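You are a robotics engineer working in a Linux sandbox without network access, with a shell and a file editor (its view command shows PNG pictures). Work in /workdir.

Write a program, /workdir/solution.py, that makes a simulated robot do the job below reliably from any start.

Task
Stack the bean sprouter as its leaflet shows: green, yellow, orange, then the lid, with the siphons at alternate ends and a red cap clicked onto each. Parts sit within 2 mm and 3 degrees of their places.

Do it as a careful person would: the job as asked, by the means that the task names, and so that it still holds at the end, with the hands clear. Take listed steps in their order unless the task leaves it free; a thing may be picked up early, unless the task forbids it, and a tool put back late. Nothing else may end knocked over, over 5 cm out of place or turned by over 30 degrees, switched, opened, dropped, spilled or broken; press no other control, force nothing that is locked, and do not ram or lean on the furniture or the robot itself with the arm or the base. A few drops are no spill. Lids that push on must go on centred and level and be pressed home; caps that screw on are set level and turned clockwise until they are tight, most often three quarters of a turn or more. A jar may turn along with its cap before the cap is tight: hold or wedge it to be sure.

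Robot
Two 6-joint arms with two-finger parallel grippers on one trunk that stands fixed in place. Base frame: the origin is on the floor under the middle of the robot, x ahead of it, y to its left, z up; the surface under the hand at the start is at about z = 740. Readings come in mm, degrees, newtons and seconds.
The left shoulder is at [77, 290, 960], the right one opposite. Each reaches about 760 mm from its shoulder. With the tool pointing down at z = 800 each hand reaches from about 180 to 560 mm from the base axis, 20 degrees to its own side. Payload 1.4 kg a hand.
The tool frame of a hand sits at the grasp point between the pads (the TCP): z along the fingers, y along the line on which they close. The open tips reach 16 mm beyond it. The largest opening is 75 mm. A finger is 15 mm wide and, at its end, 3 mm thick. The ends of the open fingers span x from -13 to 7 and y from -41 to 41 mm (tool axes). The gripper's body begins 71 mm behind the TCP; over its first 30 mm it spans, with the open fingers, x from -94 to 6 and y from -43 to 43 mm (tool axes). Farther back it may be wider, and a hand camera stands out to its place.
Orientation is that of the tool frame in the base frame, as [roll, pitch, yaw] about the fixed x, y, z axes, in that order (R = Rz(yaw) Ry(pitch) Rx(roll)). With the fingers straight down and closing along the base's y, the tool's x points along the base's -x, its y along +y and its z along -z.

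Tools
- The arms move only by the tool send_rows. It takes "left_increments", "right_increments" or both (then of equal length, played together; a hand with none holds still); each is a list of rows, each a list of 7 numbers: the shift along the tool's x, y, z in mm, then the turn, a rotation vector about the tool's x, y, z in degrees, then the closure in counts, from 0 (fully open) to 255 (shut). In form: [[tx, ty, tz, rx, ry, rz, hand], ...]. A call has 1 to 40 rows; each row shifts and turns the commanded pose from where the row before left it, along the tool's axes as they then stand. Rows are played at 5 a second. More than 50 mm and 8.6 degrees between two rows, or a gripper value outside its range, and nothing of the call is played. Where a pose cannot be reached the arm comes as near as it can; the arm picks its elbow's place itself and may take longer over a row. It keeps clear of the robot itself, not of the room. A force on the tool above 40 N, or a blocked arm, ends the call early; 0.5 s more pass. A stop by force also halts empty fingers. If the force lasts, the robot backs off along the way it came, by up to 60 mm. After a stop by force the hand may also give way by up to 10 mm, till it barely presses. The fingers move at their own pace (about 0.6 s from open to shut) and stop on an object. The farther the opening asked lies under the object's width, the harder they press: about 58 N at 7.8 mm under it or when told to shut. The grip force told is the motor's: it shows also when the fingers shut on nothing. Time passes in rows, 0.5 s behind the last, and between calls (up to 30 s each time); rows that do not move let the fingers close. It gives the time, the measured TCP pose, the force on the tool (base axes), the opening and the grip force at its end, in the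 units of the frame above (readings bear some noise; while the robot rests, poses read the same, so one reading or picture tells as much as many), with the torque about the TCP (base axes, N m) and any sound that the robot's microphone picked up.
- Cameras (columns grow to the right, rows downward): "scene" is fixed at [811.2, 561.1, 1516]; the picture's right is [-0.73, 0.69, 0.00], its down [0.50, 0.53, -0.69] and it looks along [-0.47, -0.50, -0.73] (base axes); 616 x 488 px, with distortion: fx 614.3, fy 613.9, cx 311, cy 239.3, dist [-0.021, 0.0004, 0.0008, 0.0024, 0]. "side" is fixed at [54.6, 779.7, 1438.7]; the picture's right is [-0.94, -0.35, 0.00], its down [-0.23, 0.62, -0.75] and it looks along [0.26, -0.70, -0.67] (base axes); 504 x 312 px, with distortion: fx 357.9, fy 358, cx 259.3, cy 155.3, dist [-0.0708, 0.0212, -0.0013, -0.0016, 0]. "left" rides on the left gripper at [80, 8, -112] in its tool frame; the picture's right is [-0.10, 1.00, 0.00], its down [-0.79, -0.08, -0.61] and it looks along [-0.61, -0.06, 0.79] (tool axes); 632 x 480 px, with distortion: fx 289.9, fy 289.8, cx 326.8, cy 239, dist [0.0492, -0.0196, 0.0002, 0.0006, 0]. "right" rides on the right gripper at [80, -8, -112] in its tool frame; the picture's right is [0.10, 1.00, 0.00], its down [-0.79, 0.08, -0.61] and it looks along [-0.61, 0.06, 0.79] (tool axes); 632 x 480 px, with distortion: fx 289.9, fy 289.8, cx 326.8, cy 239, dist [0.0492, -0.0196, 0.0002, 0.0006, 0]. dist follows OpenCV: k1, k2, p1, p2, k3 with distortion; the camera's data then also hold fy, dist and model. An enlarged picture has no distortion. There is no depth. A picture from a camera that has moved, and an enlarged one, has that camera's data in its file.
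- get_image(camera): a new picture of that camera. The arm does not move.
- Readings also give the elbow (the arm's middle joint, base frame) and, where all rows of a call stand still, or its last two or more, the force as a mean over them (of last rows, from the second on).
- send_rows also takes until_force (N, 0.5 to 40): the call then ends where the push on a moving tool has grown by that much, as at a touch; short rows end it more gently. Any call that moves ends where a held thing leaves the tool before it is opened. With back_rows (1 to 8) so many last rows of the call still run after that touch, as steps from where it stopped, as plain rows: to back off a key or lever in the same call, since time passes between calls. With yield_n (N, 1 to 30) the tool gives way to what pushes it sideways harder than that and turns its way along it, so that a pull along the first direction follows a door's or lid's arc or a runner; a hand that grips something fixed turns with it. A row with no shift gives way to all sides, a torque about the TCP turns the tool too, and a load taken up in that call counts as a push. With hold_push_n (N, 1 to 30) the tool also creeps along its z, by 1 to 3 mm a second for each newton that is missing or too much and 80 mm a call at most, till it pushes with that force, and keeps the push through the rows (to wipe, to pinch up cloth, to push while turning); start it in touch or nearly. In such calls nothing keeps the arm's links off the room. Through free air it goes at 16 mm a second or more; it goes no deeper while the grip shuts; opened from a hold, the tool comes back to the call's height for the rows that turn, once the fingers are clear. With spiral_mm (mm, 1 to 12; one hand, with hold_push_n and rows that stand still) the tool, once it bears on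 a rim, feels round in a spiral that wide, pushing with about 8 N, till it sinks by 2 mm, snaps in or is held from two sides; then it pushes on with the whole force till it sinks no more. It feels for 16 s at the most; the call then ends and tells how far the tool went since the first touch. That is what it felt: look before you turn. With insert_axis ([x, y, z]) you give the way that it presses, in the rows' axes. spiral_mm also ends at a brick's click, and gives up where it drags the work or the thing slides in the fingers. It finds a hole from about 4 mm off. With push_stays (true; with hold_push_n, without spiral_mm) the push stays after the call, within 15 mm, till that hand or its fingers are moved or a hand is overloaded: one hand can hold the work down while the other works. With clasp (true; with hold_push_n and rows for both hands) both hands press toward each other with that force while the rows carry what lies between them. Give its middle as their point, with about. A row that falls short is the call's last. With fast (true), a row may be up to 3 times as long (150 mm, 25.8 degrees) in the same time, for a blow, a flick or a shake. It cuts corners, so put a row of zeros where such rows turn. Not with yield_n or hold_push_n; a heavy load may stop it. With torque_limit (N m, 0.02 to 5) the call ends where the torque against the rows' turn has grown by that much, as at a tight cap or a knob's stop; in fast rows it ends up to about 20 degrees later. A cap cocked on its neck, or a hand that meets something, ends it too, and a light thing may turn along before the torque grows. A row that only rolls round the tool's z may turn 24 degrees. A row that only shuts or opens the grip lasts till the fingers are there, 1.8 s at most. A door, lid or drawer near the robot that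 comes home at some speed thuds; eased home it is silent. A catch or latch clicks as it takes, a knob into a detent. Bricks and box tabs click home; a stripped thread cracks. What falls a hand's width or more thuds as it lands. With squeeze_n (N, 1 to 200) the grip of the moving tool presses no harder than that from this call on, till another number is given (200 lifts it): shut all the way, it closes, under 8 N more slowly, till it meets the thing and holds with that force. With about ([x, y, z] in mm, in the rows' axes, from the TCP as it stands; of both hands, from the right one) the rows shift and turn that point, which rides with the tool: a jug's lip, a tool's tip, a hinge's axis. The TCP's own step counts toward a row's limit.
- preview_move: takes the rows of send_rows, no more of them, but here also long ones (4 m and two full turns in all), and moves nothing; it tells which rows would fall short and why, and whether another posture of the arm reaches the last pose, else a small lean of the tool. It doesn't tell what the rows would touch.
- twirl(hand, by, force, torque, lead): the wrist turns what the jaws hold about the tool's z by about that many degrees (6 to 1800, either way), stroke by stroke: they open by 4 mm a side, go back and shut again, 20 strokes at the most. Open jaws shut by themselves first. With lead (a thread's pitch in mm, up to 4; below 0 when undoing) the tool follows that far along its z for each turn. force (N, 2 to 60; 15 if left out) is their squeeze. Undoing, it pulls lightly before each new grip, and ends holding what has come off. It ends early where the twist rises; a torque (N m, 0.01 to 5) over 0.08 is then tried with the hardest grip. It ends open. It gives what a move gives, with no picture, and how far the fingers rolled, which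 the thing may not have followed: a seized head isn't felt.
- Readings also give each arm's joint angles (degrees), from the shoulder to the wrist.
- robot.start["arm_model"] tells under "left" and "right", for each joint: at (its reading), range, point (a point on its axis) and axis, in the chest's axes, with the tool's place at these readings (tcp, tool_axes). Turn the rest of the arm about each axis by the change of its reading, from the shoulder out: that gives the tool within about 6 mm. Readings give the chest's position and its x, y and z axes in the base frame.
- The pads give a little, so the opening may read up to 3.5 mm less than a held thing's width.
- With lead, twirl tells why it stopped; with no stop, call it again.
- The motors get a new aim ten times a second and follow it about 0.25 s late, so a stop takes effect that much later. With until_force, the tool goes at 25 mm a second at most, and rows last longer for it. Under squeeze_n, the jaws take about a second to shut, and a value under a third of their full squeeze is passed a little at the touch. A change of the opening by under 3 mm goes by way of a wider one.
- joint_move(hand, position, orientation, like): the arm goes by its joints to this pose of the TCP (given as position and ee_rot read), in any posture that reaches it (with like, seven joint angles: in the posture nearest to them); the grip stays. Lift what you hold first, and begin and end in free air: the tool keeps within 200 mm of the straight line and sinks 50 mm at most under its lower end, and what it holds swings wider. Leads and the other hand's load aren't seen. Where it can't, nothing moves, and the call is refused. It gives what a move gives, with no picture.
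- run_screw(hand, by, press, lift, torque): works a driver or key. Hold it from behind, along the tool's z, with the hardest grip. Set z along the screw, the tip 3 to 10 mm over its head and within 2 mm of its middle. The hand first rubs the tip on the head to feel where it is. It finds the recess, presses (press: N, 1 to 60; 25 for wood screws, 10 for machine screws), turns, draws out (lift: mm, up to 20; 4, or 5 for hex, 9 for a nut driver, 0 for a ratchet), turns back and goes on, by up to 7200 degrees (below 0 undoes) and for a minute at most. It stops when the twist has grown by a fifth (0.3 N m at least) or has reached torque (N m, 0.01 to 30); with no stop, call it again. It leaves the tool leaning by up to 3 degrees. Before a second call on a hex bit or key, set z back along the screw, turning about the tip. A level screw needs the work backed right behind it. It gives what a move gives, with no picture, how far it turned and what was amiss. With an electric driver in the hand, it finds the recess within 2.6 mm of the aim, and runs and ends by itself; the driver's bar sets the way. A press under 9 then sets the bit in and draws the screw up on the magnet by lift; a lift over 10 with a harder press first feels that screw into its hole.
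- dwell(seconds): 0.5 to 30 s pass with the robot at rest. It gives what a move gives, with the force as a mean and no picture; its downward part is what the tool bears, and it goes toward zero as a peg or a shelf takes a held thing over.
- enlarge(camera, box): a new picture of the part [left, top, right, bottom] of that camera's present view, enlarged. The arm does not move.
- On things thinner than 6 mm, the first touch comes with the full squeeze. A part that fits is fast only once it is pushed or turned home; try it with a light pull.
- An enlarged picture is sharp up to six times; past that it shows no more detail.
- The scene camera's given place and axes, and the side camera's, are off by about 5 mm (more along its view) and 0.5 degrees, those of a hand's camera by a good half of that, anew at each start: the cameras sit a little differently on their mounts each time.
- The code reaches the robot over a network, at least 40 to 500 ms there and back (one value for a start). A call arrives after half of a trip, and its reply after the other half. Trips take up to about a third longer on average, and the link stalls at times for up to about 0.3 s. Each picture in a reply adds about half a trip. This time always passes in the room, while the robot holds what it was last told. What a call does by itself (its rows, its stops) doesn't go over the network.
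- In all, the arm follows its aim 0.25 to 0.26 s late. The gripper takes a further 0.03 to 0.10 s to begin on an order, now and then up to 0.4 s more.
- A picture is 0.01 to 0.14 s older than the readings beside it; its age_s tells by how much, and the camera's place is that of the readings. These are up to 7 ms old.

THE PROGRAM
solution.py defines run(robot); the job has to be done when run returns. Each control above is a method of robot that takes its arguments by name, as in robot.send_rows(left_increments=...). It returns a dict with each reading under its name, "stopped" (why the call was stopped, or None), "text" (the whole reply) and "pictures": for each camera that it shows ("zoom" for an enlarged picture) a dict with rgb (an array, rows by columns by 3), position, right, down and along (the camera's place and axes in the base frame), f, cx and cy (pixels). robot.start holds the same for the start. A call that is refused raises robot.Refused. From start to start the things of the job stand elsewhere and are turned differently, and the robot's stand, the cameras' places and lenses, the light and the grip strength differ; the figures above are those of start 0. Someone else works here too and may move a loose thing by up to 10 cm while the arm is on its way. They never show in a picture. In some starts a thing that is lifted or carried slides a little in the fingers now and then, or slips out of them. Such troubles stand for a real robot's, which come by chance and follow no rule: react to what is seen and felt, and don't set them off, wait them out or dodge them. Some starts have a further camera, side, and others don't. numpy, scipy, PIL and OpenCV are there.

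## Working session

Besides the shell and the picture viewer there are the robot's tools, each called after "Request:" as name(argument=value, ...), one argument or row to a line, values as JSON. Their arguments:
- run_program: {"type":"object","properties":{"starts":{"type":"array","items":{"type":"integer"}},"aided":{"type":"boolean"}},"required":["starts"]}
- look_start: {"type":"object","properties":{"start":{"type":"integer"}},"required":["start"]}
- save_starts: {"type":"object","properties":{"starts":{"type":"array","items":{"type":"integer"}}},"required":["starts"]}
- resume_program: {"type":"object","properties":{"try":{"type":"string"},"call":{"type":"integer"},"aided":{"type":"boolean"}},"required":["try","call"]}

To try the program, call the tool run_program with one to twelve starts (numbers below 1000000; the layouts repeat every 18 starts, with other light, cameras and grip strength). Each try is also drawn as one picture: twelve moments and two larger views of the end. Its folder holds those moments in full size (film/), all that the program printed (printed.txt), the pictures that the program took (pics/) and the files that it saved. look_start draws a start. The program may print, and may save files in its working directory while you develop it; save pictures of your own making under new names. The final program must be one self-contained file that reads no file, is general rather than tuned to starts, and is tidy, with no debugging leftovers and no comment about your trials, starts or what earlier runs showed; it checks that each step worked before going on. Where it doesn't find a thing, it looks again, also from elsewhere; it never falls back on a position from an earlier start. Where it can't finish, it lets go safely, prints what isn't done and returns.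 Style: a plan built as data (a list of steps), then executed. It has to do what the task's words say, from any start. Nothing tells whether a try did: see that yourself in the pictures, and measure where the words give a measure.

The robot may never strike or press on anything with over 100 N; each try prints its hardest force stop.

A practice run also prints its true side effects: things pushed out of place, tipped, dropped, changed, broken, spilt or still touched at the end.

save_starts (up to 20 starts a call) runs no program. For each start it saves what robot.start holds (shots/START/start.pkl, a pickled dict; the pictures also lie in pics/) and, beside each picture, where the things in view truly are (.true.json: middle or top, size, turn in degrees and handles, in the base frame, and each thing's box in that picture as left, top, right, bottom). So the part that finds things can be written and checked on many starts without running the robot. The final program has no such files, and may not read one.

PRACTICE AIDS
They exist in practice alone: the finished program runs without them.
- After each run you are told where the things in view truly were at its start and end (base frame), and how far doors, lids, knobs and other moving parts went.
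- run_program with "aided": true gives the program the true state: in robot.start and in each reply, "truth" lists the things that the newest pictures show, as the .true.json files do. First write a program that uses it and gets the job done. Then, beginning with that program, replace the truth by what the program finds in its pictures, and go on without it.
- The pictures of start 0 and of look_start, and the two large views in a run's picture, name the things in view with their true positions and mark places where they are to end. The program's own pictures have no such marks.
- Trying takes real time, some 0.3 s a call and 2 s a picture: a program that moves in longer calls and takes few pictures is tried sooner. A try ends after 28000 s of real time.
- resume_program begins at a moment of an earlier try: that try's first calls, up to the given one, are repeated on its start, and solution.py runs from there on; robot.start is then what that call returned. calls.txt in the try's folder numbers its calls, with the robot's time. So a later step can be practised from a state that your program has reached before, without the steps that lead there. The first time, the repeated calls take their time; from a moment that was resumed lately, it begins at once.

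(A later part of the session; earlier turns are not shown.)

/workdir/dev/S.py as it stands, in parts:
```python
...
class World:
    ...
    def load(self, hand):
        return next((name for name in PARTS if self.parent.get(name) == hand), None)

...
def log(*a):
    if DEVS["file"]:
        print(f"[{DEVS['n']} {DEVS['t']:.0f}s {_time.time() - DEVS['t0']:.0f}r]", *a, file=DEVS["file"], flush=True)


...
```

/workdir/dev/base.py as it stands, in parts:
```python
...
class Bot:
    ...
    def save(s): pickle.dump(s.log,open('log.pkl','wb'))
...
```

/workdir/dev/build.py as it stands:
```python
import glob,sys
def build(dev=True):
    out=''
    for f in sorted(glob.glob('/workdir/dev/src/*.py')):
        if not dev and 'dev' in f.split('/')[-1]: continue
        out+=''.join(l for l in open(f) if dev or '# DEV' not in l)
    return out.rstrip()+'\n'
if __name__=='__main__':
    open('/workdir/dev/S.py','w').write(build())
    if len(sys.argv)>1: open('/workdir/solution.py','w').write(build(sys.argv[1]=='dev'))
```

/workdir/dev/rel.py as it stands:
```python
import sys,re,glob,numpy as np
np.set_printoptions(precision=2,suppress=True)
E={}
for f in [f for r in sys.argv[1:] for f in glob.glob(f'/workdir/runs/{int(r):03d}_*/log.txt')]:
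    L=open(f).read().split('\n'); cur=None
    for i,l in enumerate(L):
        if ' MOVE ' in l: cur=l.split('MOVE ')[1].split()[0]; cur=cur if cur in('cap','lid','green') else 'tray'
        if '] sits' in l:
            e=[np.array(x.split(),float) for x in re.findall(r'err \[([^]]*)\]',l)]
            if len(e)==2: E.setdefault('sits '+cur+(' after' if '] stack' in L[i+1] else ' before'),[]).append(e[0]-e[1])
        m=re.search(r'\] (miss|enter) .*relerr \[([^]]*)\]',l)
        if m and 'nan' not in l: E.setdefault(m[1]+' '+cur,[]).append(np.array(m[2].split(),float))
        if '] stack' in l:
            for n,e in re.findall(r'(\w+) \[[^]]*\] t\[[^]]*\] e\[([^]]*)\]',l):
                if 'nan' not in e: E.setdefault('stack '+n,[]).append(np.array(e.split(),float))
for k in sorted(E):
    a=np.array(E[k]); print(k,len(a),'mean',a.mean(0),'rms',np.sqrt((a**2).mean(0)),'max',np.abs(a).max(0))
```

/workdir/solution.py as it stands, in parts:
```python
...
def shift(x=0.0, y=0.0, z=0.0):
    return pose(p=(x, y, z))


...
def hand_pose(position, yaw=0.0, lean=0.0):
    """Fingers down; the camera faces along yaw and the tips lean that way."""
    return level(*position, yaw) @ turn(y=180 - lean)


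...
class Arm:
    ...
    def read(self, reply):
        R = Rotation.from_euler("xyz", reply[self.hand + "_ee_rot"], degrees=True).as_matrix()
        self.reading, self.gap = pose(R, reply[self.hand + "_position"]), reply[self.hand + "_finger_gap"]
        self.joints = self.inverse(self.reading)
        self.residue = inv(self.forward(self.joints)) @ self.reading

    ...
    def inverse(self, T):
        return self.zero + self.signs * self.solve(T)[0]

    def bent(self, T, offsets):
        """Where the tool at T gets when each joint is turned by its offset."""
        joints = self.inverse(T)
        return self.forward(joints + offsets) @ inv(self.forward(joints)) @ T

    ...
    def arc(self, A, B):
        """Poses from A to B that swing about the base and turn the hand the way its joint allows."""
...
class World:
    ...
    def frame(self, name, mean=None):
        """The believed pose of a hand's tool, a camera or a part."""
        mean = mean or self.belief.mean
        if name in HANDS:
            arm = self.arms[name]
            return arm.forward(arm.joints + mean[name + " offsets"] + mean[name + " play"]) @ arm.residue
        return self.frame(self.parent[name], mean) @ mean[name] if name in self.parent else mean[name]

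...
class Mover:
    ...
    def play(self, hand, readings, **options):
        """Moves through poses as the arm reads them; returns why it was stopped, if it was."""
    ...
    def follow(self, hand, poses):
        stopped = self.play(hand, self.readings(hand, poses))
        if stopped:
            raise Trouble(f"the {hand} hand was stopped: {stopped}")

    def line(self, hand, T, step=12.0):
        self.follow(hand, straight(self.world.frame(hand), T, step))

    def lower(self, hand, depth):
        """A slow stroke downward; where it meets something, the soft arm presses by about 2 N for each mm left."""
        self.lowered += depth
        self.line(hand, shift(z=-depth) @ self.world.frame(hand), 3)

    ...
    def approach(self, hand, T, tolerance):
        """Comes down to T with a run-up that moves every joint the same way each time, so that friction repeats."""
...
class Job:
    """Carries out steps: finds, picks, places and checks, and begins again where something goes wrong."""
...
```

View /workdir/pics/a.png

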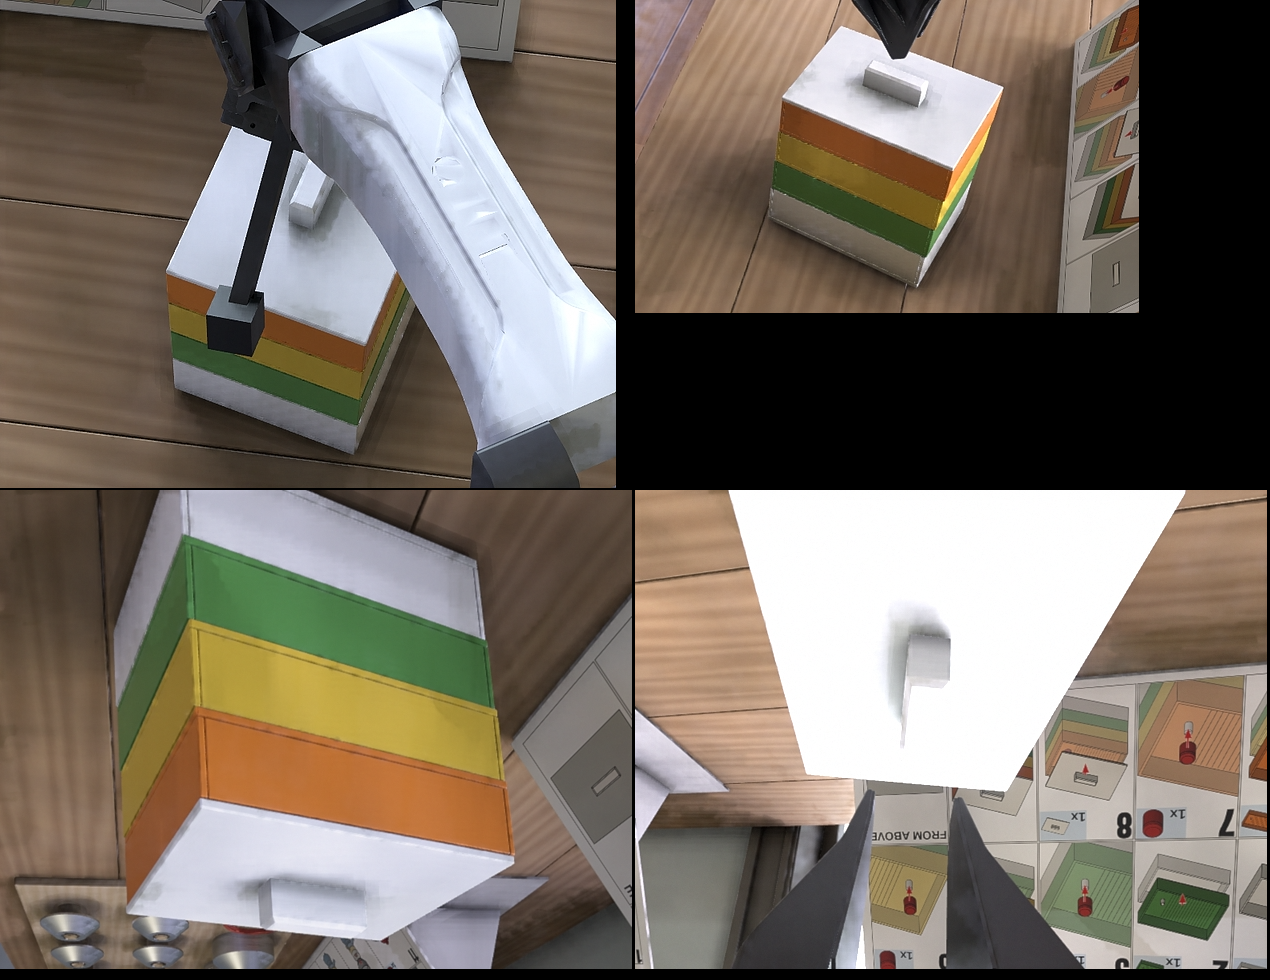

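```bash
cd /workdir && python3 - <<'E'
from PIL import Image
import numpy as np, cv2
from scipy import ndimage
d='runs/042_start133/pics/'
im=Image.open(d+'631_zoom.png')
W=Image.new('RGB',(1000,1000))
W.paste(im.crop((460,60,530,380)).resize((420,1000),Image.BICUBIC),(0,0))
W.paste(im.crop((170,0,220,320)).resize((300,1000),Image.BICUBIC),(420,0))
W.paste(im.crop((100,120,145,440)).resize((270,1000),Image.BICUBIC),(725,0))
W.save('pics/a.png')
a=np.asarray(im,float)
def edge(y,x0):
    r=ndimage.gaussian_filter1d(a[y],0.7,axis=0); g=np.linalg.norm(np.gradient(r,axis=0),axis=1)
    i=int(x0)-4+np.argmax(g[int(x0)-4:int(x0)+5]); return i+0.5*(g[i-1]-g[i+1])/(g[i-1]-2*g[i]+g[i+1])
for y in range(72,366,6): print(y,round(edge(y,478+(y-70)*36/295)-(478+(y-70)*36/295),1),end='; ')
E
```

```text
72 -2.1; 78 -2.2; 84 -2.0; 90 -2.0; 96 -2.1; 102 -2.1; 108 -2.4; 114 -2.4; 120 -2.3; 126 -2.5; 132 -2.5; 138 -2.5; 144 -2.8; 150 -2.4; 156 -0.9; 162 -3.9; 168 -3.8; 174 -3.8; 180 -4.2; 186 -4.1; 192 -4.2; 198 -4.4; 204 -1.3; 210 -1.5; 216 -1.3; 222 0.3; 228 0.3; 234 0.4; 240 0.3; 246 0.2; 252 -2.9; 258 -5.2; 264 -2.7; 270 0.5; 276 -3.1; 282 -3.3; 288 -3.4; 294 0.6; 300 -4.1; 306 -1.6; 312 -1.4; 318 -4.3; 324 -0.2; 330 -1.6; 336 -4.5; 342 -2.1; 348 -4.5; 354 -4.8; 360 -2.2; 
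```

View /workdir/pics/a.png

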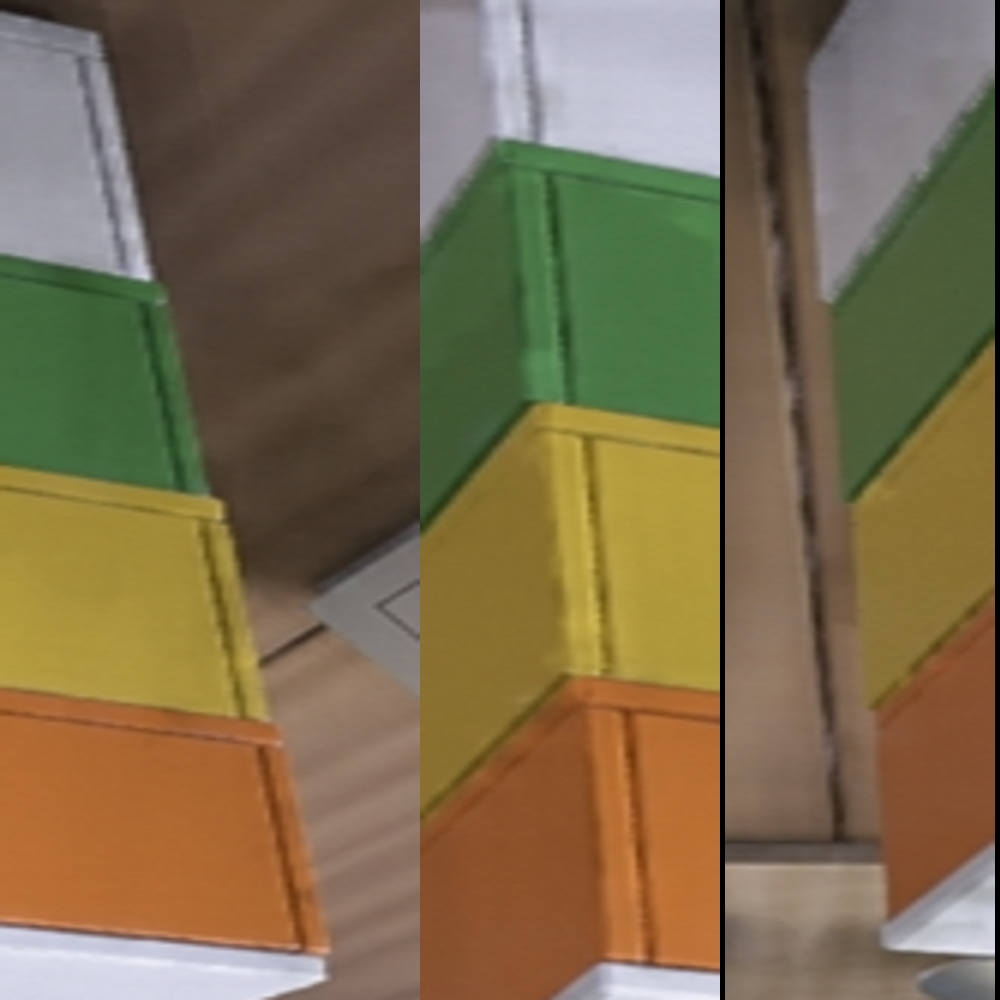

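```bash
cd /workdir && python3 dev/rel.py 36 38 39; for f in runs/039_*/log.txt runs/038_*/log.txt; do grep '\] stack' $f | tail -1 | cut -d']' -f2- | tr -s ' ' | cut -c1-220; done; python3 dev/build.py dev
```

```text
enter cap 108 mean [-0.07 -0.15  0.3 ] rms [0.59 0.75 0.56] max [1.8 2.1 1.3]
enter green 37 mean [-0.08 -0.16  0.26] rms [0.49 0.44 0.47] max [1.2 0.9 1.2]
enter lid 52 mean [0.03 0.22 0.34] rms [0.55 0.63 0.71] max [1.3 1.9 2.2]
enter tray 111 mean [-0.13 -0.09  0.31] rms [0.47 0.52 0.49] max [1.1 1.7 1.2]
miss cap 201 mean [-0.05 -0.09  0.53] rms [0.53 0.7  0.68] max [1.7 2.1 1.6]
miss green 72 mean [-0.12 -0.09  0.21] rms [0.46 0.43 0.47] max [1.5 0.9 1.6]
miss lid 83 mean [-0.01  0.16  0.27] rms [0.46 0.51 0.52] max [1.6 1.6 1.5]
miss tray 184 mean [-0.14 -0.08  0.33] rms [0.53 0.54 0.53] max [2.3 1.8 1.5]
sits cap after 108 mean [-0.08 -0.04 -0.  ] rms [0.43 0.45 0.01] max [1.  1.  0.1]
sits cap before 108 mean [-0.08 -0.02  0.06] rms [0.44 0.46 0.19] max [1.2 1.1 0.7]
sits green after 36 mean [-0.17 -0.08 -0.  ] rms [0.48 0.41 0.02] max [1.  0.8 0.1]
sits green before 36 mean [-0.12 -0.11  0.25] rms [0.46 0.44 0.39] max [1.1 0.9 0.8]
sits lid after 37 mean [0.25 0.02 0.04] rms [0.49 0.46 0.1 ] max [1.  1.  0.4]
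sits lid before 37 mean [0.17 0.1  0.44] rms [0.46 0.5  0.56] max [0.8 1.2 1.2]
sits tray after 81 mean [-0.1  -0.09  0.  ] rms [0.48 0.43 0.  ] max [1.1 1.1 0. ]
sits tray before 81 mean [-0.14 -0.05  0.34] rms [0.48 0.45 0.39] max [1.  1.  0.8]
stack green 262 mean [-0.12 -0.03] rms [0.51 0.42] max [1.2 1.1]
stack lid 37 mean [-0.02  0.05] rms [0.46 0.58] max [1.  1.2]
stack orange 115 mean [-0.17 -0.1 ] rms [0.53 0.48] max [1.4 1.3]
stack yellow 190 mean [-0.02 -0.09] rms [0.51 0.46] max [1.2 1.1]
 stack green [-0.5 -0. ] t[0. 0.] e[-0.5 -0. ] yellow [0.1 0.5] t[1. 1.] e[-0.9 -0.5] orange [0.6 0.1] t[1. 0.] e[-0.4 0.1] lid [ 0.8 -0.2] t[1. 0.] e[-0.2 -0.2]
 stack green [ 0.1 -0.2] t[ 0. -1.] e[0.1 0.8] yellow [-0.4 -0.1] t[-1. -1.] e[0.6 0.9] orange [-0.3 0.3] t[0. 0.] e[-0.3 0.3] lid [ 0.3 -0.1] t[0. 0.] e[ 0.3 -0.1]
 stack green [-0.5 -0.1] t[-1. 0.] e[ 0.5 -0.1] yellow [-0.1 -0.5] t[-1. 0.] e[ 0.9 -0.5] orange [ 0. -0.6] t[ 0. -1.] e[0. 0.4] lid [ 0.3 -0.4] t[ 0. -1.] e[0.3 0.6]
 stack green [ 0.1 -0.6] t[ 0. -1.] e[0.1 0.4] yellow [-0.2 -0.6] t[ 0. -1.] e[-0.2 0.4] orange [-0.5 -0.2] t[0. 0.] e[-0.5 -0.2] lid [-0.6 0.1] t[-1. 0.] e[0.4 0.1]
 stack green [0.3 0.3] t[1. 0.] e[-0.7 0.3] yellow [0.5 0.6] t[1. 1.] e[-0.5 -0.4] orange [0.7 0.5] t[1. 1.] e[-0.3 -0.5] lid [0.4 0.3] t[1. 0.] e[-0.6 0.3]
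 stack green [-0.2 0. ] t[0. 0.] e[-0.2 0. ] yellow [-0.5 0.1] t[-1. 0.] e[0.5 0.1] orange [-0.6 0.1] t[0. 0.] e[-0.6 0.1] lid [-0.3 -0.4] t[ 0. -1.] e[-0.3 0.6]
 stack green [-0.5 -0.4] t[-1. -1.] e[0.5 0.6] yellow [-0.4 -0.6] t[-1. 0.] e[ 0.6 -0.6] orange [ 0.1 -0.2] t[0. 0.] e[ 0.1 -0.2] lid [-0.5 0.6] t[-1. 1.] e[ 0.5 -0.4]
 stack green [-0.3 -0.4] t[0. 0.] e[-0.3 -0.4] yellow [ 0.2 -0.1] t[0. 0.] e[ 0.2 -0.1] orange [ 0.1 -0.1] t[1. 0.] e[-0.9 -0.1] lid [ 0.2 -0.3] t[0. 0.] e[ 0.2 -0.3]
 stack green [-0.1 -0.1] t[1. 0.] e[-1.1 -0.1] yellow [ 0.6 -0.3] t[1. 0.] e[-0.4 -0.3] orange [ 0.3 -0.3] t[1. 0.] e[-0.7 -0.3] lid [-0. -0.5] t[1. 0.] e[-1. -0.5]
 stack green [-0.2 -0.1] t[ 0. -1.] e[-0.2 0.9] yellow [ 0.1 -0.5] t[ 1. -1.] e[-0.9 0.5] orange [ 0.5 -0.4] t[ 1. -1.] e[-0.5 0.6] lid [ 0.1 -0.5] t[ 1. -1.] e[-0.9 0.5]
 stack green [-0.3 0.3] t[0. 0.] e[-0.3 0.3] yellow [-0.7 0.6] t[-1. 1.] e[ 0.3 -0.4] orange [-1.2 0.4] t[-1. 0.] e[-0.2 0.4] lid [-1. -0.] t[-1. 0.] e[ 0. -0.]
 stack green [0.2 0.5] t[1. 0.] e[-0.8 0.5] yellow [0.3 0.6] t[0. 1.] e[ 0.3 -0.4] orange [-0.1 0.9] t[0. 1.] e[-0.1 -0.1] lid [-0.6 0.6] t[-1. 1.] e[ 0.4 -0.4]
 stack green [-0.2 0.1] t[-1. 0.] e[0.8 0.1] yellow [-0.1 0. ] t[0. 0.] e[-0.1 0. ] orange [0. 0.5] t[0. 1.] e[ 0. -0.5] lid [-0.3 0.7] t[-1. 1.] e[ 0.7 -0.3]
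 stack green [-0.6 0.8] t[-1. 1.] e[ 0.4 -0.2] yellow [-0.4 0.3] t[-1. 0.] e[0.6 0.3] orange [-0.4 -0.1] t[ 0. -1.] e[-0.4 0.9] lid [-0.5 -0.8] t[-1. -1.] e[0.5 0.2]
 stack green [0.3 0.6] t[1. 1.] e[-0.7 -0.4] yellow [0.1 1. ] t[0. 1.] e[0.1 0. ] orange [0.1 1.3] t[1. 1.] e[-0.9 0.3] lid [-0.4 1.1] t[0. 1.] e[-0.4 0.1]
 stack green [0.5 0.4] t[1. 0.] e[-0.5 0.4] yellow [ 0.4 -0.1] t[1. 0.] e[-0.6 -0.1] orange [0.3 0.1] t[1. 0.] e[-0.7 0.1]
 stack green [ 0.6 -0.1] t[1. 0.] e[-0.4 -0.1] yellow [ 1.3 -0.3] t[2. 0.] e[-0.7 -0.3] orange [ 1.2 -0.6] t[2. 0.] e[-0.8 -0.6] lid [ 0.8 -1. ] t[1. 0.] e[-0.2 -1. ]
 stack green [-0.1 -0.3] t[0. 0.] e[-0.1 -0.3] yellow [0.5 0.4] t[1. 0.] e[-0.5 0.4] orange [0.1 0.5] t[1. 0.] e[-0.9 0.5] lid [0.2 1.2] t[0. 0.] e[0.2 1.2]
 stack green [-0.3 0.3] t[0. 0.] e[-0.3 0.3] yellow [-0.1 0.8] t[0. 0.] e[-0.1 0.8] orange [-0.7 0.5] t[-1. 0.] e[0.3 0.5] lid [-0.7 -0.1] t[-1. -1.] e[0.3 0.9]
 stack green [0.3 0.8] t[0. 1.] e[ 0.3 -0.2] yellow [0.5 0.8] t[0. 1.] e[ 0.5 -0.2] orange [-0. 0.3] t[0. 0.] e[-0. 0.3] lid [ 0.4 -0.2] t[0. 0.] e[ 0.4 -0.2]
 stack green [-0.2 -0.2] t[-1. 0.] e[ 0.8 -0.2] yellow [-0.3 -0.4] t[-1. 0.] e[ 0.7 -0.4] orange [-0.2 -0.5] t[0. 0.] e[-0.2 -0.5] lid [ 0.2 -0.3] t[0. 0.] e[ 0.2 -0.3]
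 stack green [ 0.4 -0.1] t[1. 0.] e[-0.6 -0.1] yellow [0.8 0.1] t[2. 0.] e[-1.2 0.1] orange [0.8 0.3] t[2. 1.] e[-1.2 -0.7] lid [0.5 0.1] t[1. 0.] e[-0.5 0.1]
 stack green [0.4 0.4] t[1. 1.] e[-0.6 -0.6] yellow [-0.3 -0. ] t[0. 1.] e[-0.3 -1. ] orange [-0.1 0.4] t[1. 1.] e[-1.1 -0.6] lid [0.5 1. ] t[1. 2.] e[-0.5 -1. ]
 stack green [-0.2 0.3] t[0. 0.] e[-0.2 0.3] yellow [-0.5 0.7] t[0. 1.] e[-0.5 -0.3] orange [-0.2 0.7] t[0. 1.] e[-0.2 -0.3] lid [0. 0.6] t[0. 0.] e[0. 0.6]
```

Request:
run_program(
  starts=[133],
  aided=true,
)

```text
start 133: the program ran to its end; ended at 607 s after 534 calls; force stops 0; side effects: none; picture: runs/043_start133/film.png
truly, at the start (base frame, mm): sprouter drip dish middle [504.0, -66.0, 763.0], turned -14.0 degrees; green seed tray middle [375.0, 230.0, 762.0], turned -95.0 degrees; yellow seed tray middle [580.0, -237.0, 762.0], turned -9.0 degrees; orange seed tray middle [535.0, 211.0, 762.0], turned -88.0 degrees; sprouter lid middle [353.0, -317.0, 756.0], turned 91.0 degrees; siphon cap middle [336.0, 70.0, 750.0], turned -157.0 degrees; siphon cap middle [340.0, 24.0, 750.0], turned -123.0 degrees; siphon cap middle [358.0, -150.0, 750.0], turned 54.0 degrees; cone disc middle [364.0, -475.0, 771.0], turned -90.0 degrees; cone disc middle [454.0, -475.0, 771.0], turned -90.0 degrees; cone disc middle [364.0, -570.0, 771.0], turned -90.0 degrees; red sealing ring middle [554.0, -470.0, 761.0], turned -90.0 degrees; cone disc middle [454.0, -570.0, 771.0], turned -90.0 degrees
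truly, at the end (base frame, mm): sprouter drip dish middle [504.0, -66.0, 763.0], turned -14.0 degrees; green seed tray middle [504.0, -65.0, 800.0], turned 165.0 degrees; yellow seed tray middle [504.0, -66.0, 836.0], turned -15.0 degrees; orange seed tray middle [504.0, -66.0, 872.0], turned 166.0 degrees; sprouter lid middle [504.0, -66.0, 902.0], turned 165.0 degrees; siphon cap middle [545.0, -76.0, 837.0], turned 174.0 degrees; siphon cap middle [464.0, -55.0, 873.0], turned -62.0 degrees; siphon cap middle [463.0, -55.0, 801.0], turned 9.0 degrees; sprouter leaflet middle [777.0, 44.0, 873.0], turned -89.0 degrees
green on dish: 0.1 mm and 0.1 degrees off
cap on green: clicked
yellow on green: 0.2 mm and 0.0 degrees off
cap on yellow: clicked
orange on yellow: 0.4 mm and 0.5 degrees off
cap on orange: clicked
lid on orange: 0.8 mm and 0.1 degrees off
The sprouter is stacked.
```

```bash
cd /workdir && cat > dev/reg.py <<'E'
import sys,re,glob,numpy as np
D={}
for f in [f for r in sys.argv[1:] for f in glob.glob(f'/workdir/runs/{int(r):03d}_*/log.txt')]:
    S=[l for l in open(f) if '] stack' in l]
    for l in S:
        it=re.findall(r'(\w+) \[([^]]*)\] t\[([^]]*)\]',l)
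        for n,b,t in it:
            if 'nan' not in t: D.setdefault((n,it[-1][0]),[]).append((np.array(b.split(),float),np.array(t.split(),float)))
for k in sorted(D):
    b,t=np.array(D[k]).transpose(1,0,2)
    s=(b*t).sum()/(b*b).sum()
    print(k,len(b),'slope %.2f'%s,'rms b %.2f t %.2f'%(np.sqrt((b*b).mean()),np.sqrt((t*t).mean())),'res %.2f'%np.sqrt(((t-s*b)**2).mean()),'err %.2f'%np.sqrt(((t-b)**2).mean()),'mean t',t.mean(0).round(2),'b',b.mean(0).round(2))
E
python3 dev/reg.py 36 38 39 43; grep '\] stack' runs/043_start133/log.txt | tr -s ' ' | cut -c1-200; for f in runs/038_*/log.txt; do if grep '\] stack' $f | tail -1 | grep -q 't\[2'; then echo $f; grep '\] stack' $f | tr -s ' ' | sed 's/ e\[[^]]*\]//g'; fi; done
```

```text
('green', 'green') 74 slope 1.30 rms b 0.37 t 0.64 res 0.41 err 0.43 mean t [0.07 0.12] b [-0.    0.05]
('green', 'lid') 38 slope 1.12 rms b 0.34 t 0.60 res 0.46 err 0.46 mean t [0.05 0.08] b [-0.1   0.08]
('green', 'orange') 80 slope 1.25 rms b 0.30 t 0.62 res 0.50 err 0.50 mean t [0.15 0.08] b [-0.    0.03]
('green', 'yellow') 77 slope 1.25 rms b 0.33 t 0.63 res 0.48 err 0.48 mean t [0.1  0.12] b [-0.03  0.07]
('lid', 'lid') 38 slope 0.94 rms b 0.57 t 0.74 res 0.51 err 0.51 mean t [0.03 0.08] b [0.02 0.13]
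('orange', 'lid') 38 slope 0.91 rms b 0.53 t 0.73 res 0.54 err 0.54 mean t [0.32 0.16] b [-0.01  0.14]
('orange', 'orange') 80 slope 1.12 rms b 0.58 t 0.81 res 0.48 err 0.48 mean t [0.31 0.28] b [0.24 0.11]
('yellow', 'lid') 38 slope 1.15 rms b 0.49 t 0.75 res 0.49 err 0.50 mean t [0.11 0.18] b [0.04 0.11]
('yellow', 'orange') 80 slope 1.19 rms b 0.46 t 0.74 res 0.50 err 0.51 mean t [0.19 0.14] b [0.17 0.01]
('yellow', 'yellow') 77 slope 1.14 rms b 0.49 t 0.71 res 0.43 err 0.44 mean t [0.03 0.14] b [0.04 0.06]
[72 71s 95r] stack green [-0.1 0.1] t[0. 0.] e[-0.1 0.1]
[151 151s 201r] stack green [-0.2 0.5] t[0. 1.] e[-0.2 -0.5]
[205 212s 269r] stack green [-0.3 0.2] t[-1. 1.] e[ 0.7 -0.8] yellow [-0.3 0. ] t[0. 0.] e[-0.3 0. ]
[276 281s 354r] stack green [-0.3 0.2] t[0. 1.] e[-0.3 -0.8] yellow [0.1 0. ] t[0. 0.] e[0.1 0. ]
[333 349s 430r] stack green [-0.4 0.1] t[0. 1.] e[-0.4 -0.9] yellow [ 0.1 -0.2] t[0. 0.] e[ 0.1 -0.2] orange [ 0.3 -0.4] t[0. 0.] e[ 0.3 -0.4]
[424 460s 551r] stack green [-0.4 0.1] t[0. 1.] e[-0.4 -0.9] yellow [ 0.1 -0.6] t[0. 0.] e[ 0.1 -0.6] orange [ 0.3 -0.8] t[0. 0.] e[ 0.3 -0.8]
[532 599s 696r] stack green [-0.3 0.1] t[0. 1.] e[-0.3 -0.9] yellow [ 0.2 -0.6] t[0. 0.] e[ 0.2 -0.6] orange [ 0.6 -0.7] t[0. 0.] e[ 0.6 -0.7] lid [0.3 0.1] t[0. 0.] e[0.3 0.1]
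runs/038_start91/log.txt
[83 80s 133r] stack green [0.1 0.6] t[1. 1.]
[151 138s 226r] stack green [0.6 0.6] t[1. 1.]
[211 194s 301r] stack green [ 0.5 -0.1] t[1. 0.] yellow [ 0.7 -0.3] t[1. 0.]
[290 258s 401r] stack green [0.4 0.1] t[1. 0.] yellow [ 0.7 -0.3] t[1. 0.]
[344 312s 485r] stack green [ 0.3 -0. ] t[1. 0.] yellow [ 0.4 -0.2] t[1. 0.] orange [0.6 0.2] t[2. 0.]
[417 374s 606r] stack green [0.3 0. ] t[1. 0.] yellow [ 0.8 -0.2] t[1. 0.] orange [1.3 0.1] t[2. 0.]
[504 450s 756r] stack green [ 0.2 -0. ] t[1. 0.] yellow [ 1. -0.1] t[2. 0.] orange [ 1.1 -0.1] t[2. 0.]
[565 507s 834r] stack green [ 0.6 -0.1] t[1. 0.] yellow [ 1.3 -0.3] t[2. 0.] orange [ 1.2 -0.6] t[2. 0.] lid [ 0.8 -1. ] t[1. 0.]
runs/038_start96/log.txt
[69 71s 114r] stack green [ 0.4 -0.1] t[1. 0.]
[148 145s 224r] stack green [ 0.5 -0.2] t[1. 0.]
[199 203s 302r] stack green [0.4 0.7] t[1. 1.] yellow [0.5 0.5] t[1. 1.]
[280 289s 421r] stack green [0.5 0.2] t[1. 1.] yellow [ 1.3 -0.1] t[2. 0.]
[329 333s 498r] stack green [0.3 0.4] t[1. 1.] yellow [0.2 0.9] t[1. 1.]
[430 466s 692r] stack green [0.3 0.3] t[1. 1.] yellow [0.4 0.3] t[1. 1.] orange [0.9 0.4] t[2. 0.]
[515 552s 809r] stack green [0.3 0.3] t[1. 1.] yellow [0.8 0.1] t[2. 0.] orange [ 1.5 -0.2] t[2. 0.]
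[580 612s 885r] stack green [0.4 0.2] t[1. 0.] yellow [ 1. -0.1] t[2. 0.] orange [0.9 0.3] t[2. 1.]
[665 716s 982r] stack green [ 0.4 -0.1] t[1. 0.] yellow [0.8 0.1] t[2. 0.] orange [0.8 0.3] t[2. 1.] lid [0.5 0.1] t[1. 0.]
```

```bash
cd /workdir && python3 - <<'E'
import json,glob,os
import numpy as np
last=None
for f in sorted(glob.glob('runs/042_start133/pics/*_zoom.json')):
    j=json.load(open(f)); n=int(os.path.basename(f)[:3])
    if n>340 and j['position'][2]<1300: print(n,np.round(j['position']).astype(int),int(j['f']),end=' | ')
E
```

```text
343 [478  71 945] 488 | 344 [ 441 -330 1071] 914 | 349 [481  70 992] 498 | 350 [ 441 -330 1071] 914 | 355 [481  70 992] 497 | 356 [ 441 -330 1071] 686 | 365 [278 -72 881] 1262 | 367 [282 -70 872] 1225 | 370 [283 -69 845] 1179 | 372 [284 -69 844] 1178 | 374 [283 -69 892] 1179 | 375 [ 211  265 1023] 1228 | 381 [ 361 -100 1015] 480 | 382 [ 361 -100 1015] 1189 | 383 [ 373  223 1033] 926 | 384 [ 373  223 1034] 1746 | 394 [ 369 -105  982] 459 | 395 [ 369 -105  982] 1178 | 396 [ 373  223 1034] 930 | 397 [ 373  223 1034] 1747 | 405 [ 370 -106  981] 461 | 406 [ 370 -106  981] 1178 | 407 [ 373  223 1034] 930 | 408 [ 373  223 1034] 1755 | 418 [ 373  223 1034] 751 | 419 [ 373 -105 1001] 469 | 424 [ 373  223 1034] 739 | 425 [ 373 -105 1001] 468 | 439 [ 345 -185  867] 425 | 448 [ 373  223 1033] 935 | 458 [ 429  241 1031] 926 | 465 [ 429  241 1032] 965 | 471 [ 430  241 1032] 974 | 476 [ 430  241 1032] 980 | 481 [ 430  241 1032] 975 | 491 [ 430  241 1031] 974 | 501 [ 430  241 1031] 969 | 506 [ 430  241 1031] 970 | 511 [ 430  241 1031] 965 | 517 [ 430  241 1031] 725 | 518 [ 385  -54 1023] 437 | 533 [ 430  241 1031] 980 | 537 [ 430  241 1031] 954 | 544 [ 430  241 1031] 970 | 549 [ 430  241 1031] 970 | 555 [ 430  241 1031] 970 | 561 [ 430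  241 1031] 722 | 562 [ 387  -53 1021] 421 | 577 [ 430  242 1031] 975 | 581 [ 430  242 1031] 940 | 589 [ 430  242 1031] 970 | 597 [ 430  242 1031] 965 | 602 [ 430  242 1031] 970 | 607 [ 430  242 1031] 970 | 614 [ 430  242 1031] 975 | 619 [ 430  242 1031] 970 | 625 [ 430  242 1031] 975 | 631 [ 430  242 1031] 722 | 632 [ 387  -53 1022] 432 | 
```

```bash
cd /workdir && python3 - <<'E'
import json,cv2
import numpy as np
d='runs/042_start133/pics/'
ref=json.load(open(d+'631_zoom.json'))
out=[]
for n in (465,506,517,561,631):
    j=json.load(open(d+f'{n}_zoom.json')); im=cv2.imread(d+f'{n}_zoom.png')
    ys=np.linspace(10,320,700)[:,None]; xs=np.linspace(-14,14,200)[None]+181+(ys-10)*21/300
    s=j['f']/ref['f']
    m=np.stack([(xs-ref['cx'])*s+j['cx'],(ys+0*xs-ref['cy'])*s+j['cy']],-1).astype(np.float32)
    out.append(cv2.remap(im,m,None,cv2.INTER_CUBIC))
top=np.hstack(out)
b=np.hstack([cv2.imread(d+f'{n}_zoom.png') for n in (418,424)])
W=np.zeros((1180,1264,3),np.uint8); W[:700,:1000]=top; W[700:]=b
cv2.imwrite('pics/a.png',W)
E
```

```text
Traceback (most recent call last):
  File "<stdin>", line 14, in <module>
ValueError: could not broadcast input array from shape (479,1264,3) into shape (480,1264,3)
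```

View /workdir/pics/a.png

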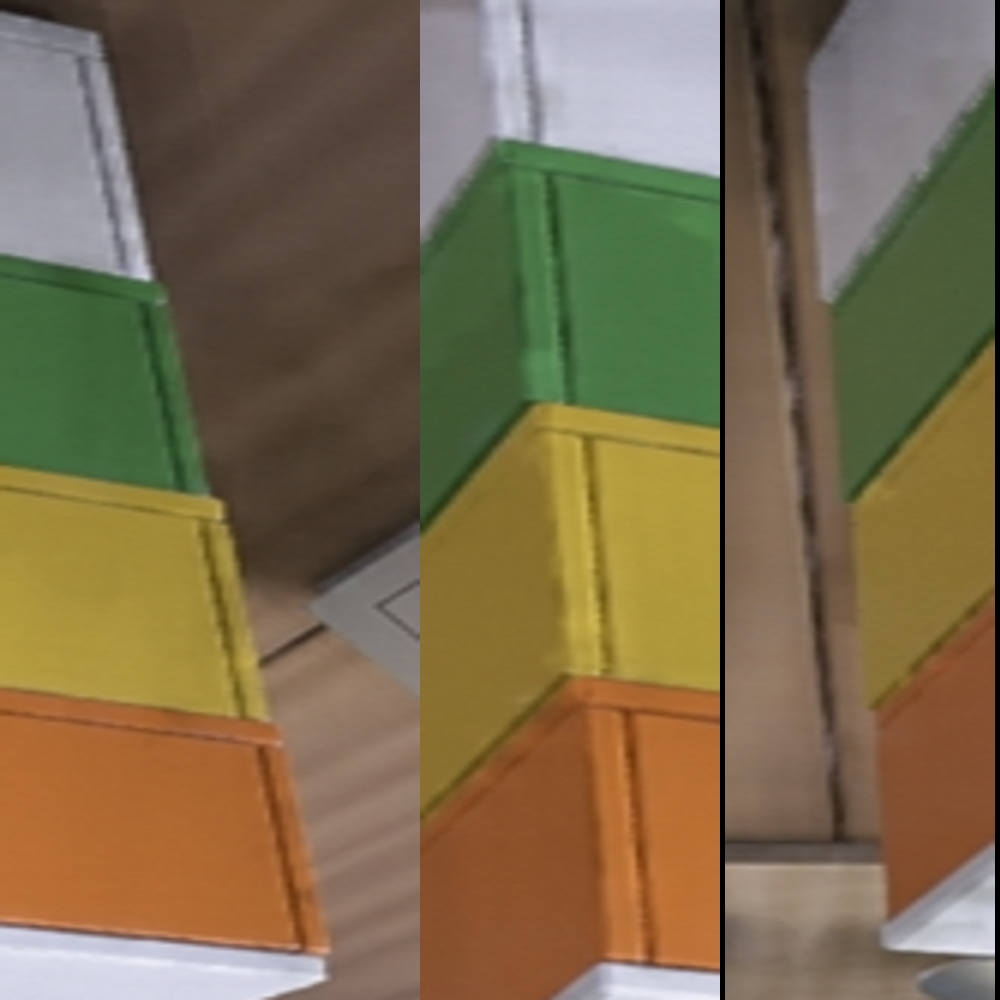

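```bash
cd /workdir && python3 - <<'E'
import json,cv2
import numpy as np
d='runs/042_start133/pics/'
ref=json.load(open(d+'631_zoom.json'))
out=[]
for n in (465,506,517,561,631):
    j=json.load(open(d+f'{n}_zoom.json')); im=cv2.imread(d+f'{n}_zoom.png')
    ys=np.linspace(10,320,700)[:,None]; xs=np.linspace(-14,14,200)[None]+188+(ys-10)*17/300
    s=j['f']/ref['f']
    m=np.stack([(xs-ref['cx'])*s+j['cx'],(ys+0*xs-ref['cy'])*s+j['cy']],-1).astype(np.float32)
    out.append(cv2.remap(im,m,None,cv2.INTER_CUBIC))
top=np.hstack(out)
b=np.hstack([cv2.imread(d+f'{n}_zoom.png')[:470] for n in (418,424)])
W=np.zeros((1170,1264,3),np.uint8); W[:700,:1000]=top; W[700:]=b
cv2.imwrite('pics/a.png',W)
E
```

```text
(no output)
```

View /workdir/pics/a.png

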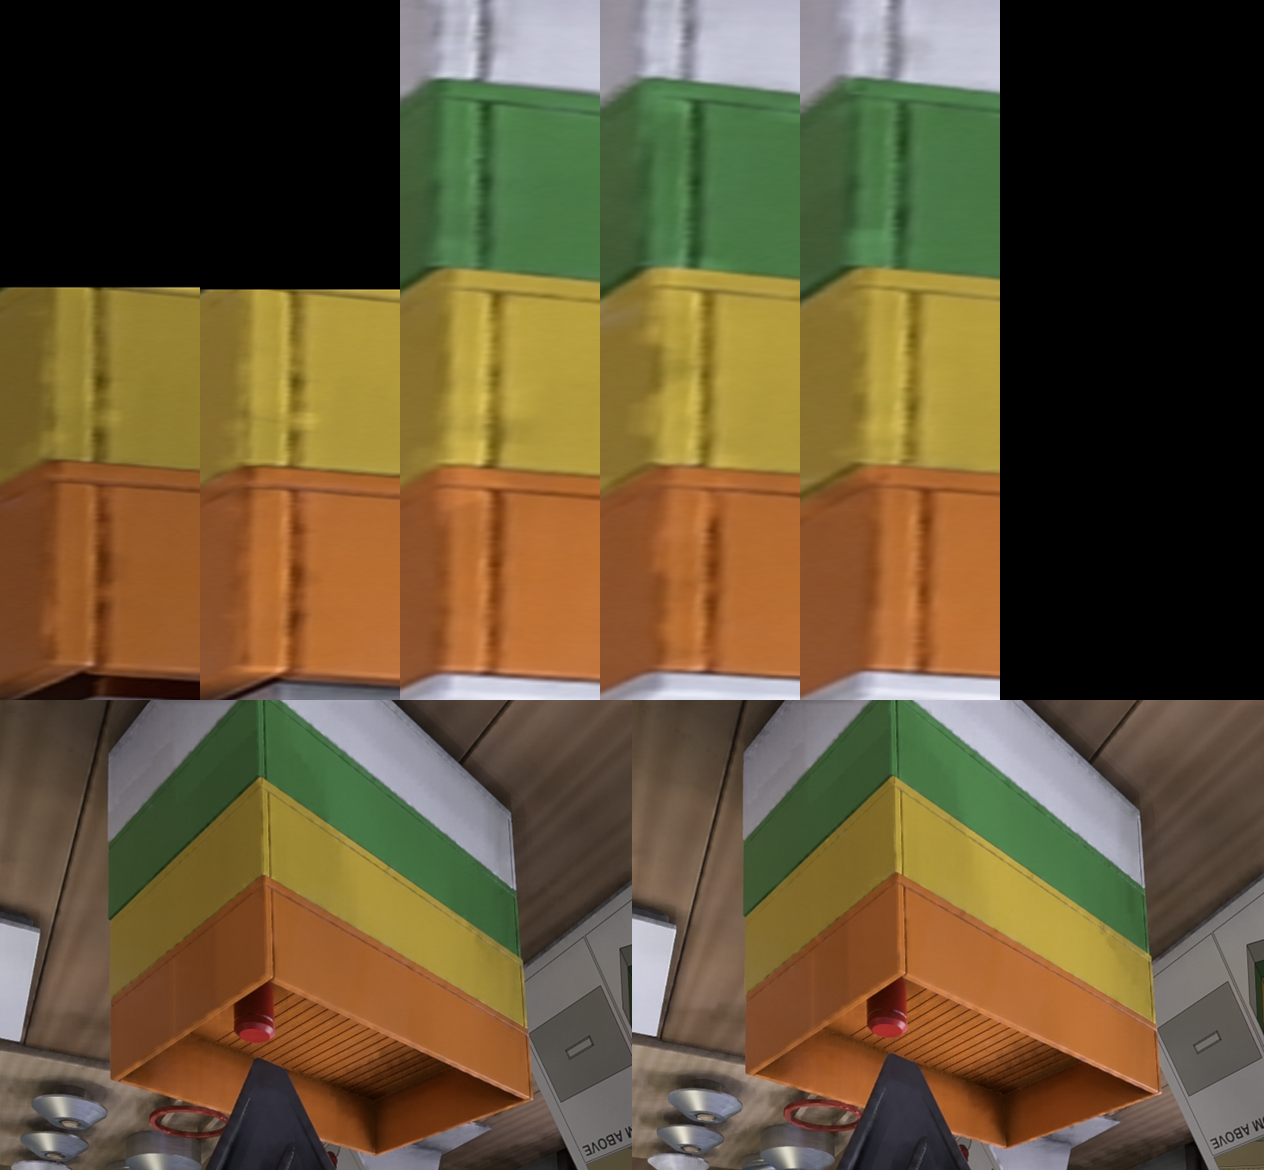

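```bash
cd /workdir && python3 - <<'E'
import json,cv2
import numpy as np
from scipy import ndimage
d='runs/042_start133/pics/'
ref=json.load(open(d+'631_zoom.json'))
for n in (458,465,471,476,481,491,501,506,511,517,533,537,544,549,555,561,577,581,589,597,602,607,614,619,625,631):
    j=json.load(open(d+f'{n}_zoom.json')); im=cv2.imread(d+f'{n}_zoom.png')
    ys=np.linspace(10,320,700)[:,None]; xs=np.linspace(-14,14,200)[None]+188+(ys-10)*17/300
    s=j['f']/ref['f']
    m=np.stack([(xs-ref['cx'])*s+j['cx'],(ys+0*xs-ref['cy'])*s+j['cy']],-1).astype(np.float32)
    a=cv2.remap(im,m,None,cv2.INTER_CUBIC).astype(float).sum(2)
    r=[]
    for y0,y1 in((0,70),(130,250),(320,450),(510,640)):
        p=ndimage.gaussian_filter1d(a[y0:y1].mean(0),5,order=2)
        r.append('%5.2f'%((65+np.argmax(p[65:150]))/7.14/2.6) if a[y0:y1].min()>0 else '  -  ')
    print(n,*r,j['position'],j['along'])
E
grep -h -A14 -B3 "stack.*" runs/038_start96/log.txt | grep -v fit | head -0; ./dev/lg 38_96 280 330 fit 2>/dev/null | cut -c1-170 || true
```

```text
458   -     -     -    6.14 [429.1, 241.3, 1031.4] [0.185, -0.9723, -0.1429]
465   -     -    5.33  5.44 [429.4, 241.4, 1031.5] [0.1852, -0.9723, -0.1424]
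471   -     -    5.17  5.33 [429.5, 241.4, 1031.5] [0.1852, -0.9723, -0.1423]
476   -     -    5.06  5.33 [429.5, 241.4, 1031.5] [0.1851, -0.9724, -0.1423]
481   -     -    5.12  5.28 [429.6, 241.4, 1031.5] [0.185, -0.9724, -0.1423]
491   -     -    5.06  5.06 [429.6, 241.4, 1031.3] [0.1847, -0.9724, -0.1423]
501   -     -    5.12  5.12 [429.6, 241.4, 1031.2] [0.1843, -0.9725, -0.1422]
506   -     -    5.12  5.12 [429.6, 241.4, 1031.2] [0.1842, -0.9725, -0.1422]
511   -     -    5.12  5.12 [429.6, 241.4, 1031.2] [0.1841, -0.9726, -0.1422]
517  4.52  4.58  5.12  5.12 [429.6, 241.4, 1031.2] [0.1841, -0.9726, -0.1422]
533   -     -    5.66  6.03 [429.6, 241.4, 1031.1] [0.1838, -0.9726, -0.1421]
537   -     -     -    6.09 [429.6, 241.4, 1031.1] [0.1837, -0.9726, -0.1421]
544   -     -    5.76  6.09 [429.6, 241.4, 1031.1] [0.1836, -0.9727, -0.1421]
549   -     -    5.71  6.03 [429.6, 241.4, 1031.0] [0.1835, -0.9727, -0.1421]
555   -     -    5.76  6.03 [429.6, 241.4, 1031.0] [0.1834, -0.9727, -0.142]
561  4.74  5.17  5.71  6.03 [429.6, 241.4, 1031.0] [0.1834, -0.9727, -0.142]
577   -     -    5.76  6.09 [429.6, 241.6, 1031.1] [0.183, -0.9728, -0.142]
581   -     -     -    6.09 [429.6, 241.6, 1031.1] [0.183, -0.9728, -0.142]
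589   -     -    5.87  6.19 [429.6, 241.6, 1031.1] [0.1828, -0.9728, -0.142]
597   -     -    5.87  6.19 [429.6, 241.6, 1031.1] [0.1826, -0.9729, -0.1419]
602   -     -    5.93  6.30 [429.6, 241.6, 1031.1] [0.1825, -0.9729, -0.1419]
607   -     -    5.98  6.63 [429.6, 241.6, 1031.1] [0.1825, -0.9729, -0.1419]
614   -     -    5.98  6.63 [429.6, 241.6, 1031.1] [0.1824, -0.9729, -0.1418]
619   -     -    6.03  6.68 [429.6, 241.6, 1031.0] [0.1823, -0.973, -0.1418]
625   -     -    6.03  6.68 [429.6, 241.6, 1031.0] [0.1822, -0.973, -0.1418]
631  5.06  5.49  6.03  6.68 [429.6, 241.6, 1031.0] [0.1822, -0.973, -0.1417]
280 sits yellow [0.9 0 0.1] [0.8 -0.4] true [535 99 836] 21 tilt 0 err [10.1 -3.2 0.2] true [534 100 800] -159 tilt 0 err [10.3 -3.8 0.2]
280 stack green [0.5 0.2] t[1 1] e[-0.5 -0.8] yellow [1.3 -0.1] t[2 0] e[-0.7 -0.1]
287 loosened green side green
287 loosened vote 0.11
287 MOVE yellow left cost 1.8 base green grasp [-4.1 53.5 36] lean 20 q [20 46 70 49 103 39] [20 46 70 49 103 39] to [543.8 96.3 813.9] off [0 -0.1 -0.1 -2 -0.4 2.7]
287 watch right [222 223 238]
288 route right 63 14
289 rows right 14 [407.8 -43.7 1008] F [-0.3 0.6 -0.1] gap 15.3 
291 route left 33 23
292 rows left 23 [510.5 150.8 885] F [1 -1.5 0.5] gap 24.8 
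294 rows left 3 [512.9 150.1 873.8] F [1.2 -0.1 1] gap 24.8 
296 rows left 6 [511.8 149.3 847.4] F [-0.9 0.3 -0.3] gap 24.8 
297 grasp miss [0.3 0.1 0.8 -0.2 0 0]
298 rows left 1 [511.5 150 847.2] F [0.6 0.7 2.5] gap 2.5 
300 rows left 9 [511.1 149.6 893.5] F [0.1 1 -2.5] gap 2.5 
303 route left 999 3
304 rows left 3 [511.6 151 884.4] F [2.4 -1 -1] gap 2.5 
304 watch right [217 230 244]
309 rows left 7 [511.5 151.1 862.8] F [0.2 -0.2 0.2] gap 2.5 
310 rows left 9 [511.7 151.7 858] F [1.6 0.5 -0.4] gap 2.5 
314 miss [0.5 0.4 10.9 0 -0.2 0.1] relerr [0 0.3 0.9]
315 rows left 4 [511.5 150.8 848.2] F [-2.9 0.9 -0.4] gap 2.5 
319 loosened yellow left yellow
319 loosened vote -0.03
319 loosened right offsets right green
319 loosened green right green
319 loosened vote 0.17
319 enter [0.4 0.6 0.8 0.1 -0.4 -0.1] relerr [-0.1 0.5 -0.2]
320 rows left 1 [512 151.1 848.1] F [-2.5 2.1 0] gap 15.3 
321 rows left 6 [514 151.1 891.1] F [-0.3 0 -0.8] gap 15.3 
325 sits yellow [0.5 0.5 0.5] [0.1 0.5] true [534 100 836] 21 tilt 0 err [10 -2.9 0.2] true [534 100 800] -159 tilt 0 err [10.1 -3.4 -0.3]
329 sits yellow [0.4 0 0.1] [0 0.4] true [534 100 836] 21 tilt 0 err [10 -2.9 0.1] true [534 100 800] -159 tilt 0 err [10 -3.2 0.1]
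329 stack green [0.3 0.4] t[1 1] e[-0.7 -0.6] yellow [0.2 0.9] t[1 1] e[-0.8 -0.1]
329 PRINT cap on yellow: clicked
```

```bash
cd /workdir && cat > dev/x_rev.py <<'E'


def run(robot):
    np.set_printoptions(precision=1, suppress=True, linewidth=200)
    job = Job(robot); w, m = job.world, job.mover
    for hand, p, yaw, lean in (("right", (500, -60, 905), 10, 20), ("right", (420, -20, 880), 60, 0)):
        arm = w.arms[hand]
        T = hand_pose(p, yaw, lean)
        m.follow(hand, arm.arc(w.frame(hand), shift(z=40) @ T))
        for mode in (0, 1):
            m.approach(hand, T, 0.6); m.lower(hand, 9.7)
            p0, q0 = arm.reading[:3, 3].copy(), arm.joints.copy()
            dq = arm.inverse(shift(z=10) @ arm.reading) - arm.joints
            if mode == 0:
                print(p, "q", q0, "dq/10mm", dq.round(2))
            out = []
            for i in range(7 if mode == 0 else 3):
                m.line(hand, shift(z=2.5 if mode == 0 else 7) @ w.frame(hand), 8)
                out.append(str(arm.reading[:3, 3] - p0))
            print(" ", *out, "dq", (arm.joints - q0).round(2).tolist())
        lost = []
        for s in (1, -1, 1, -1):
            q0 = arm.joints.copy()
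            m.play(hand, [arm.bent(arm.reading, s * k * np.array([1, -1, -1, 1, 1, 1])) for k in (1, 2, 3, 4)])
            lost.append(4 - np.abs(arm.joints - q0))
        print("  deadband", np.round(lost[1:], 2).tolist())
E
python3 - <<'E'
import sys; sys.path.insert(0,'/workdir/dev')
from build import build
open('/workdir/solution.py','w').write(build(False)+open('/workdir/dev/x_rev.py').read())
E
```

```text
(no output)
```

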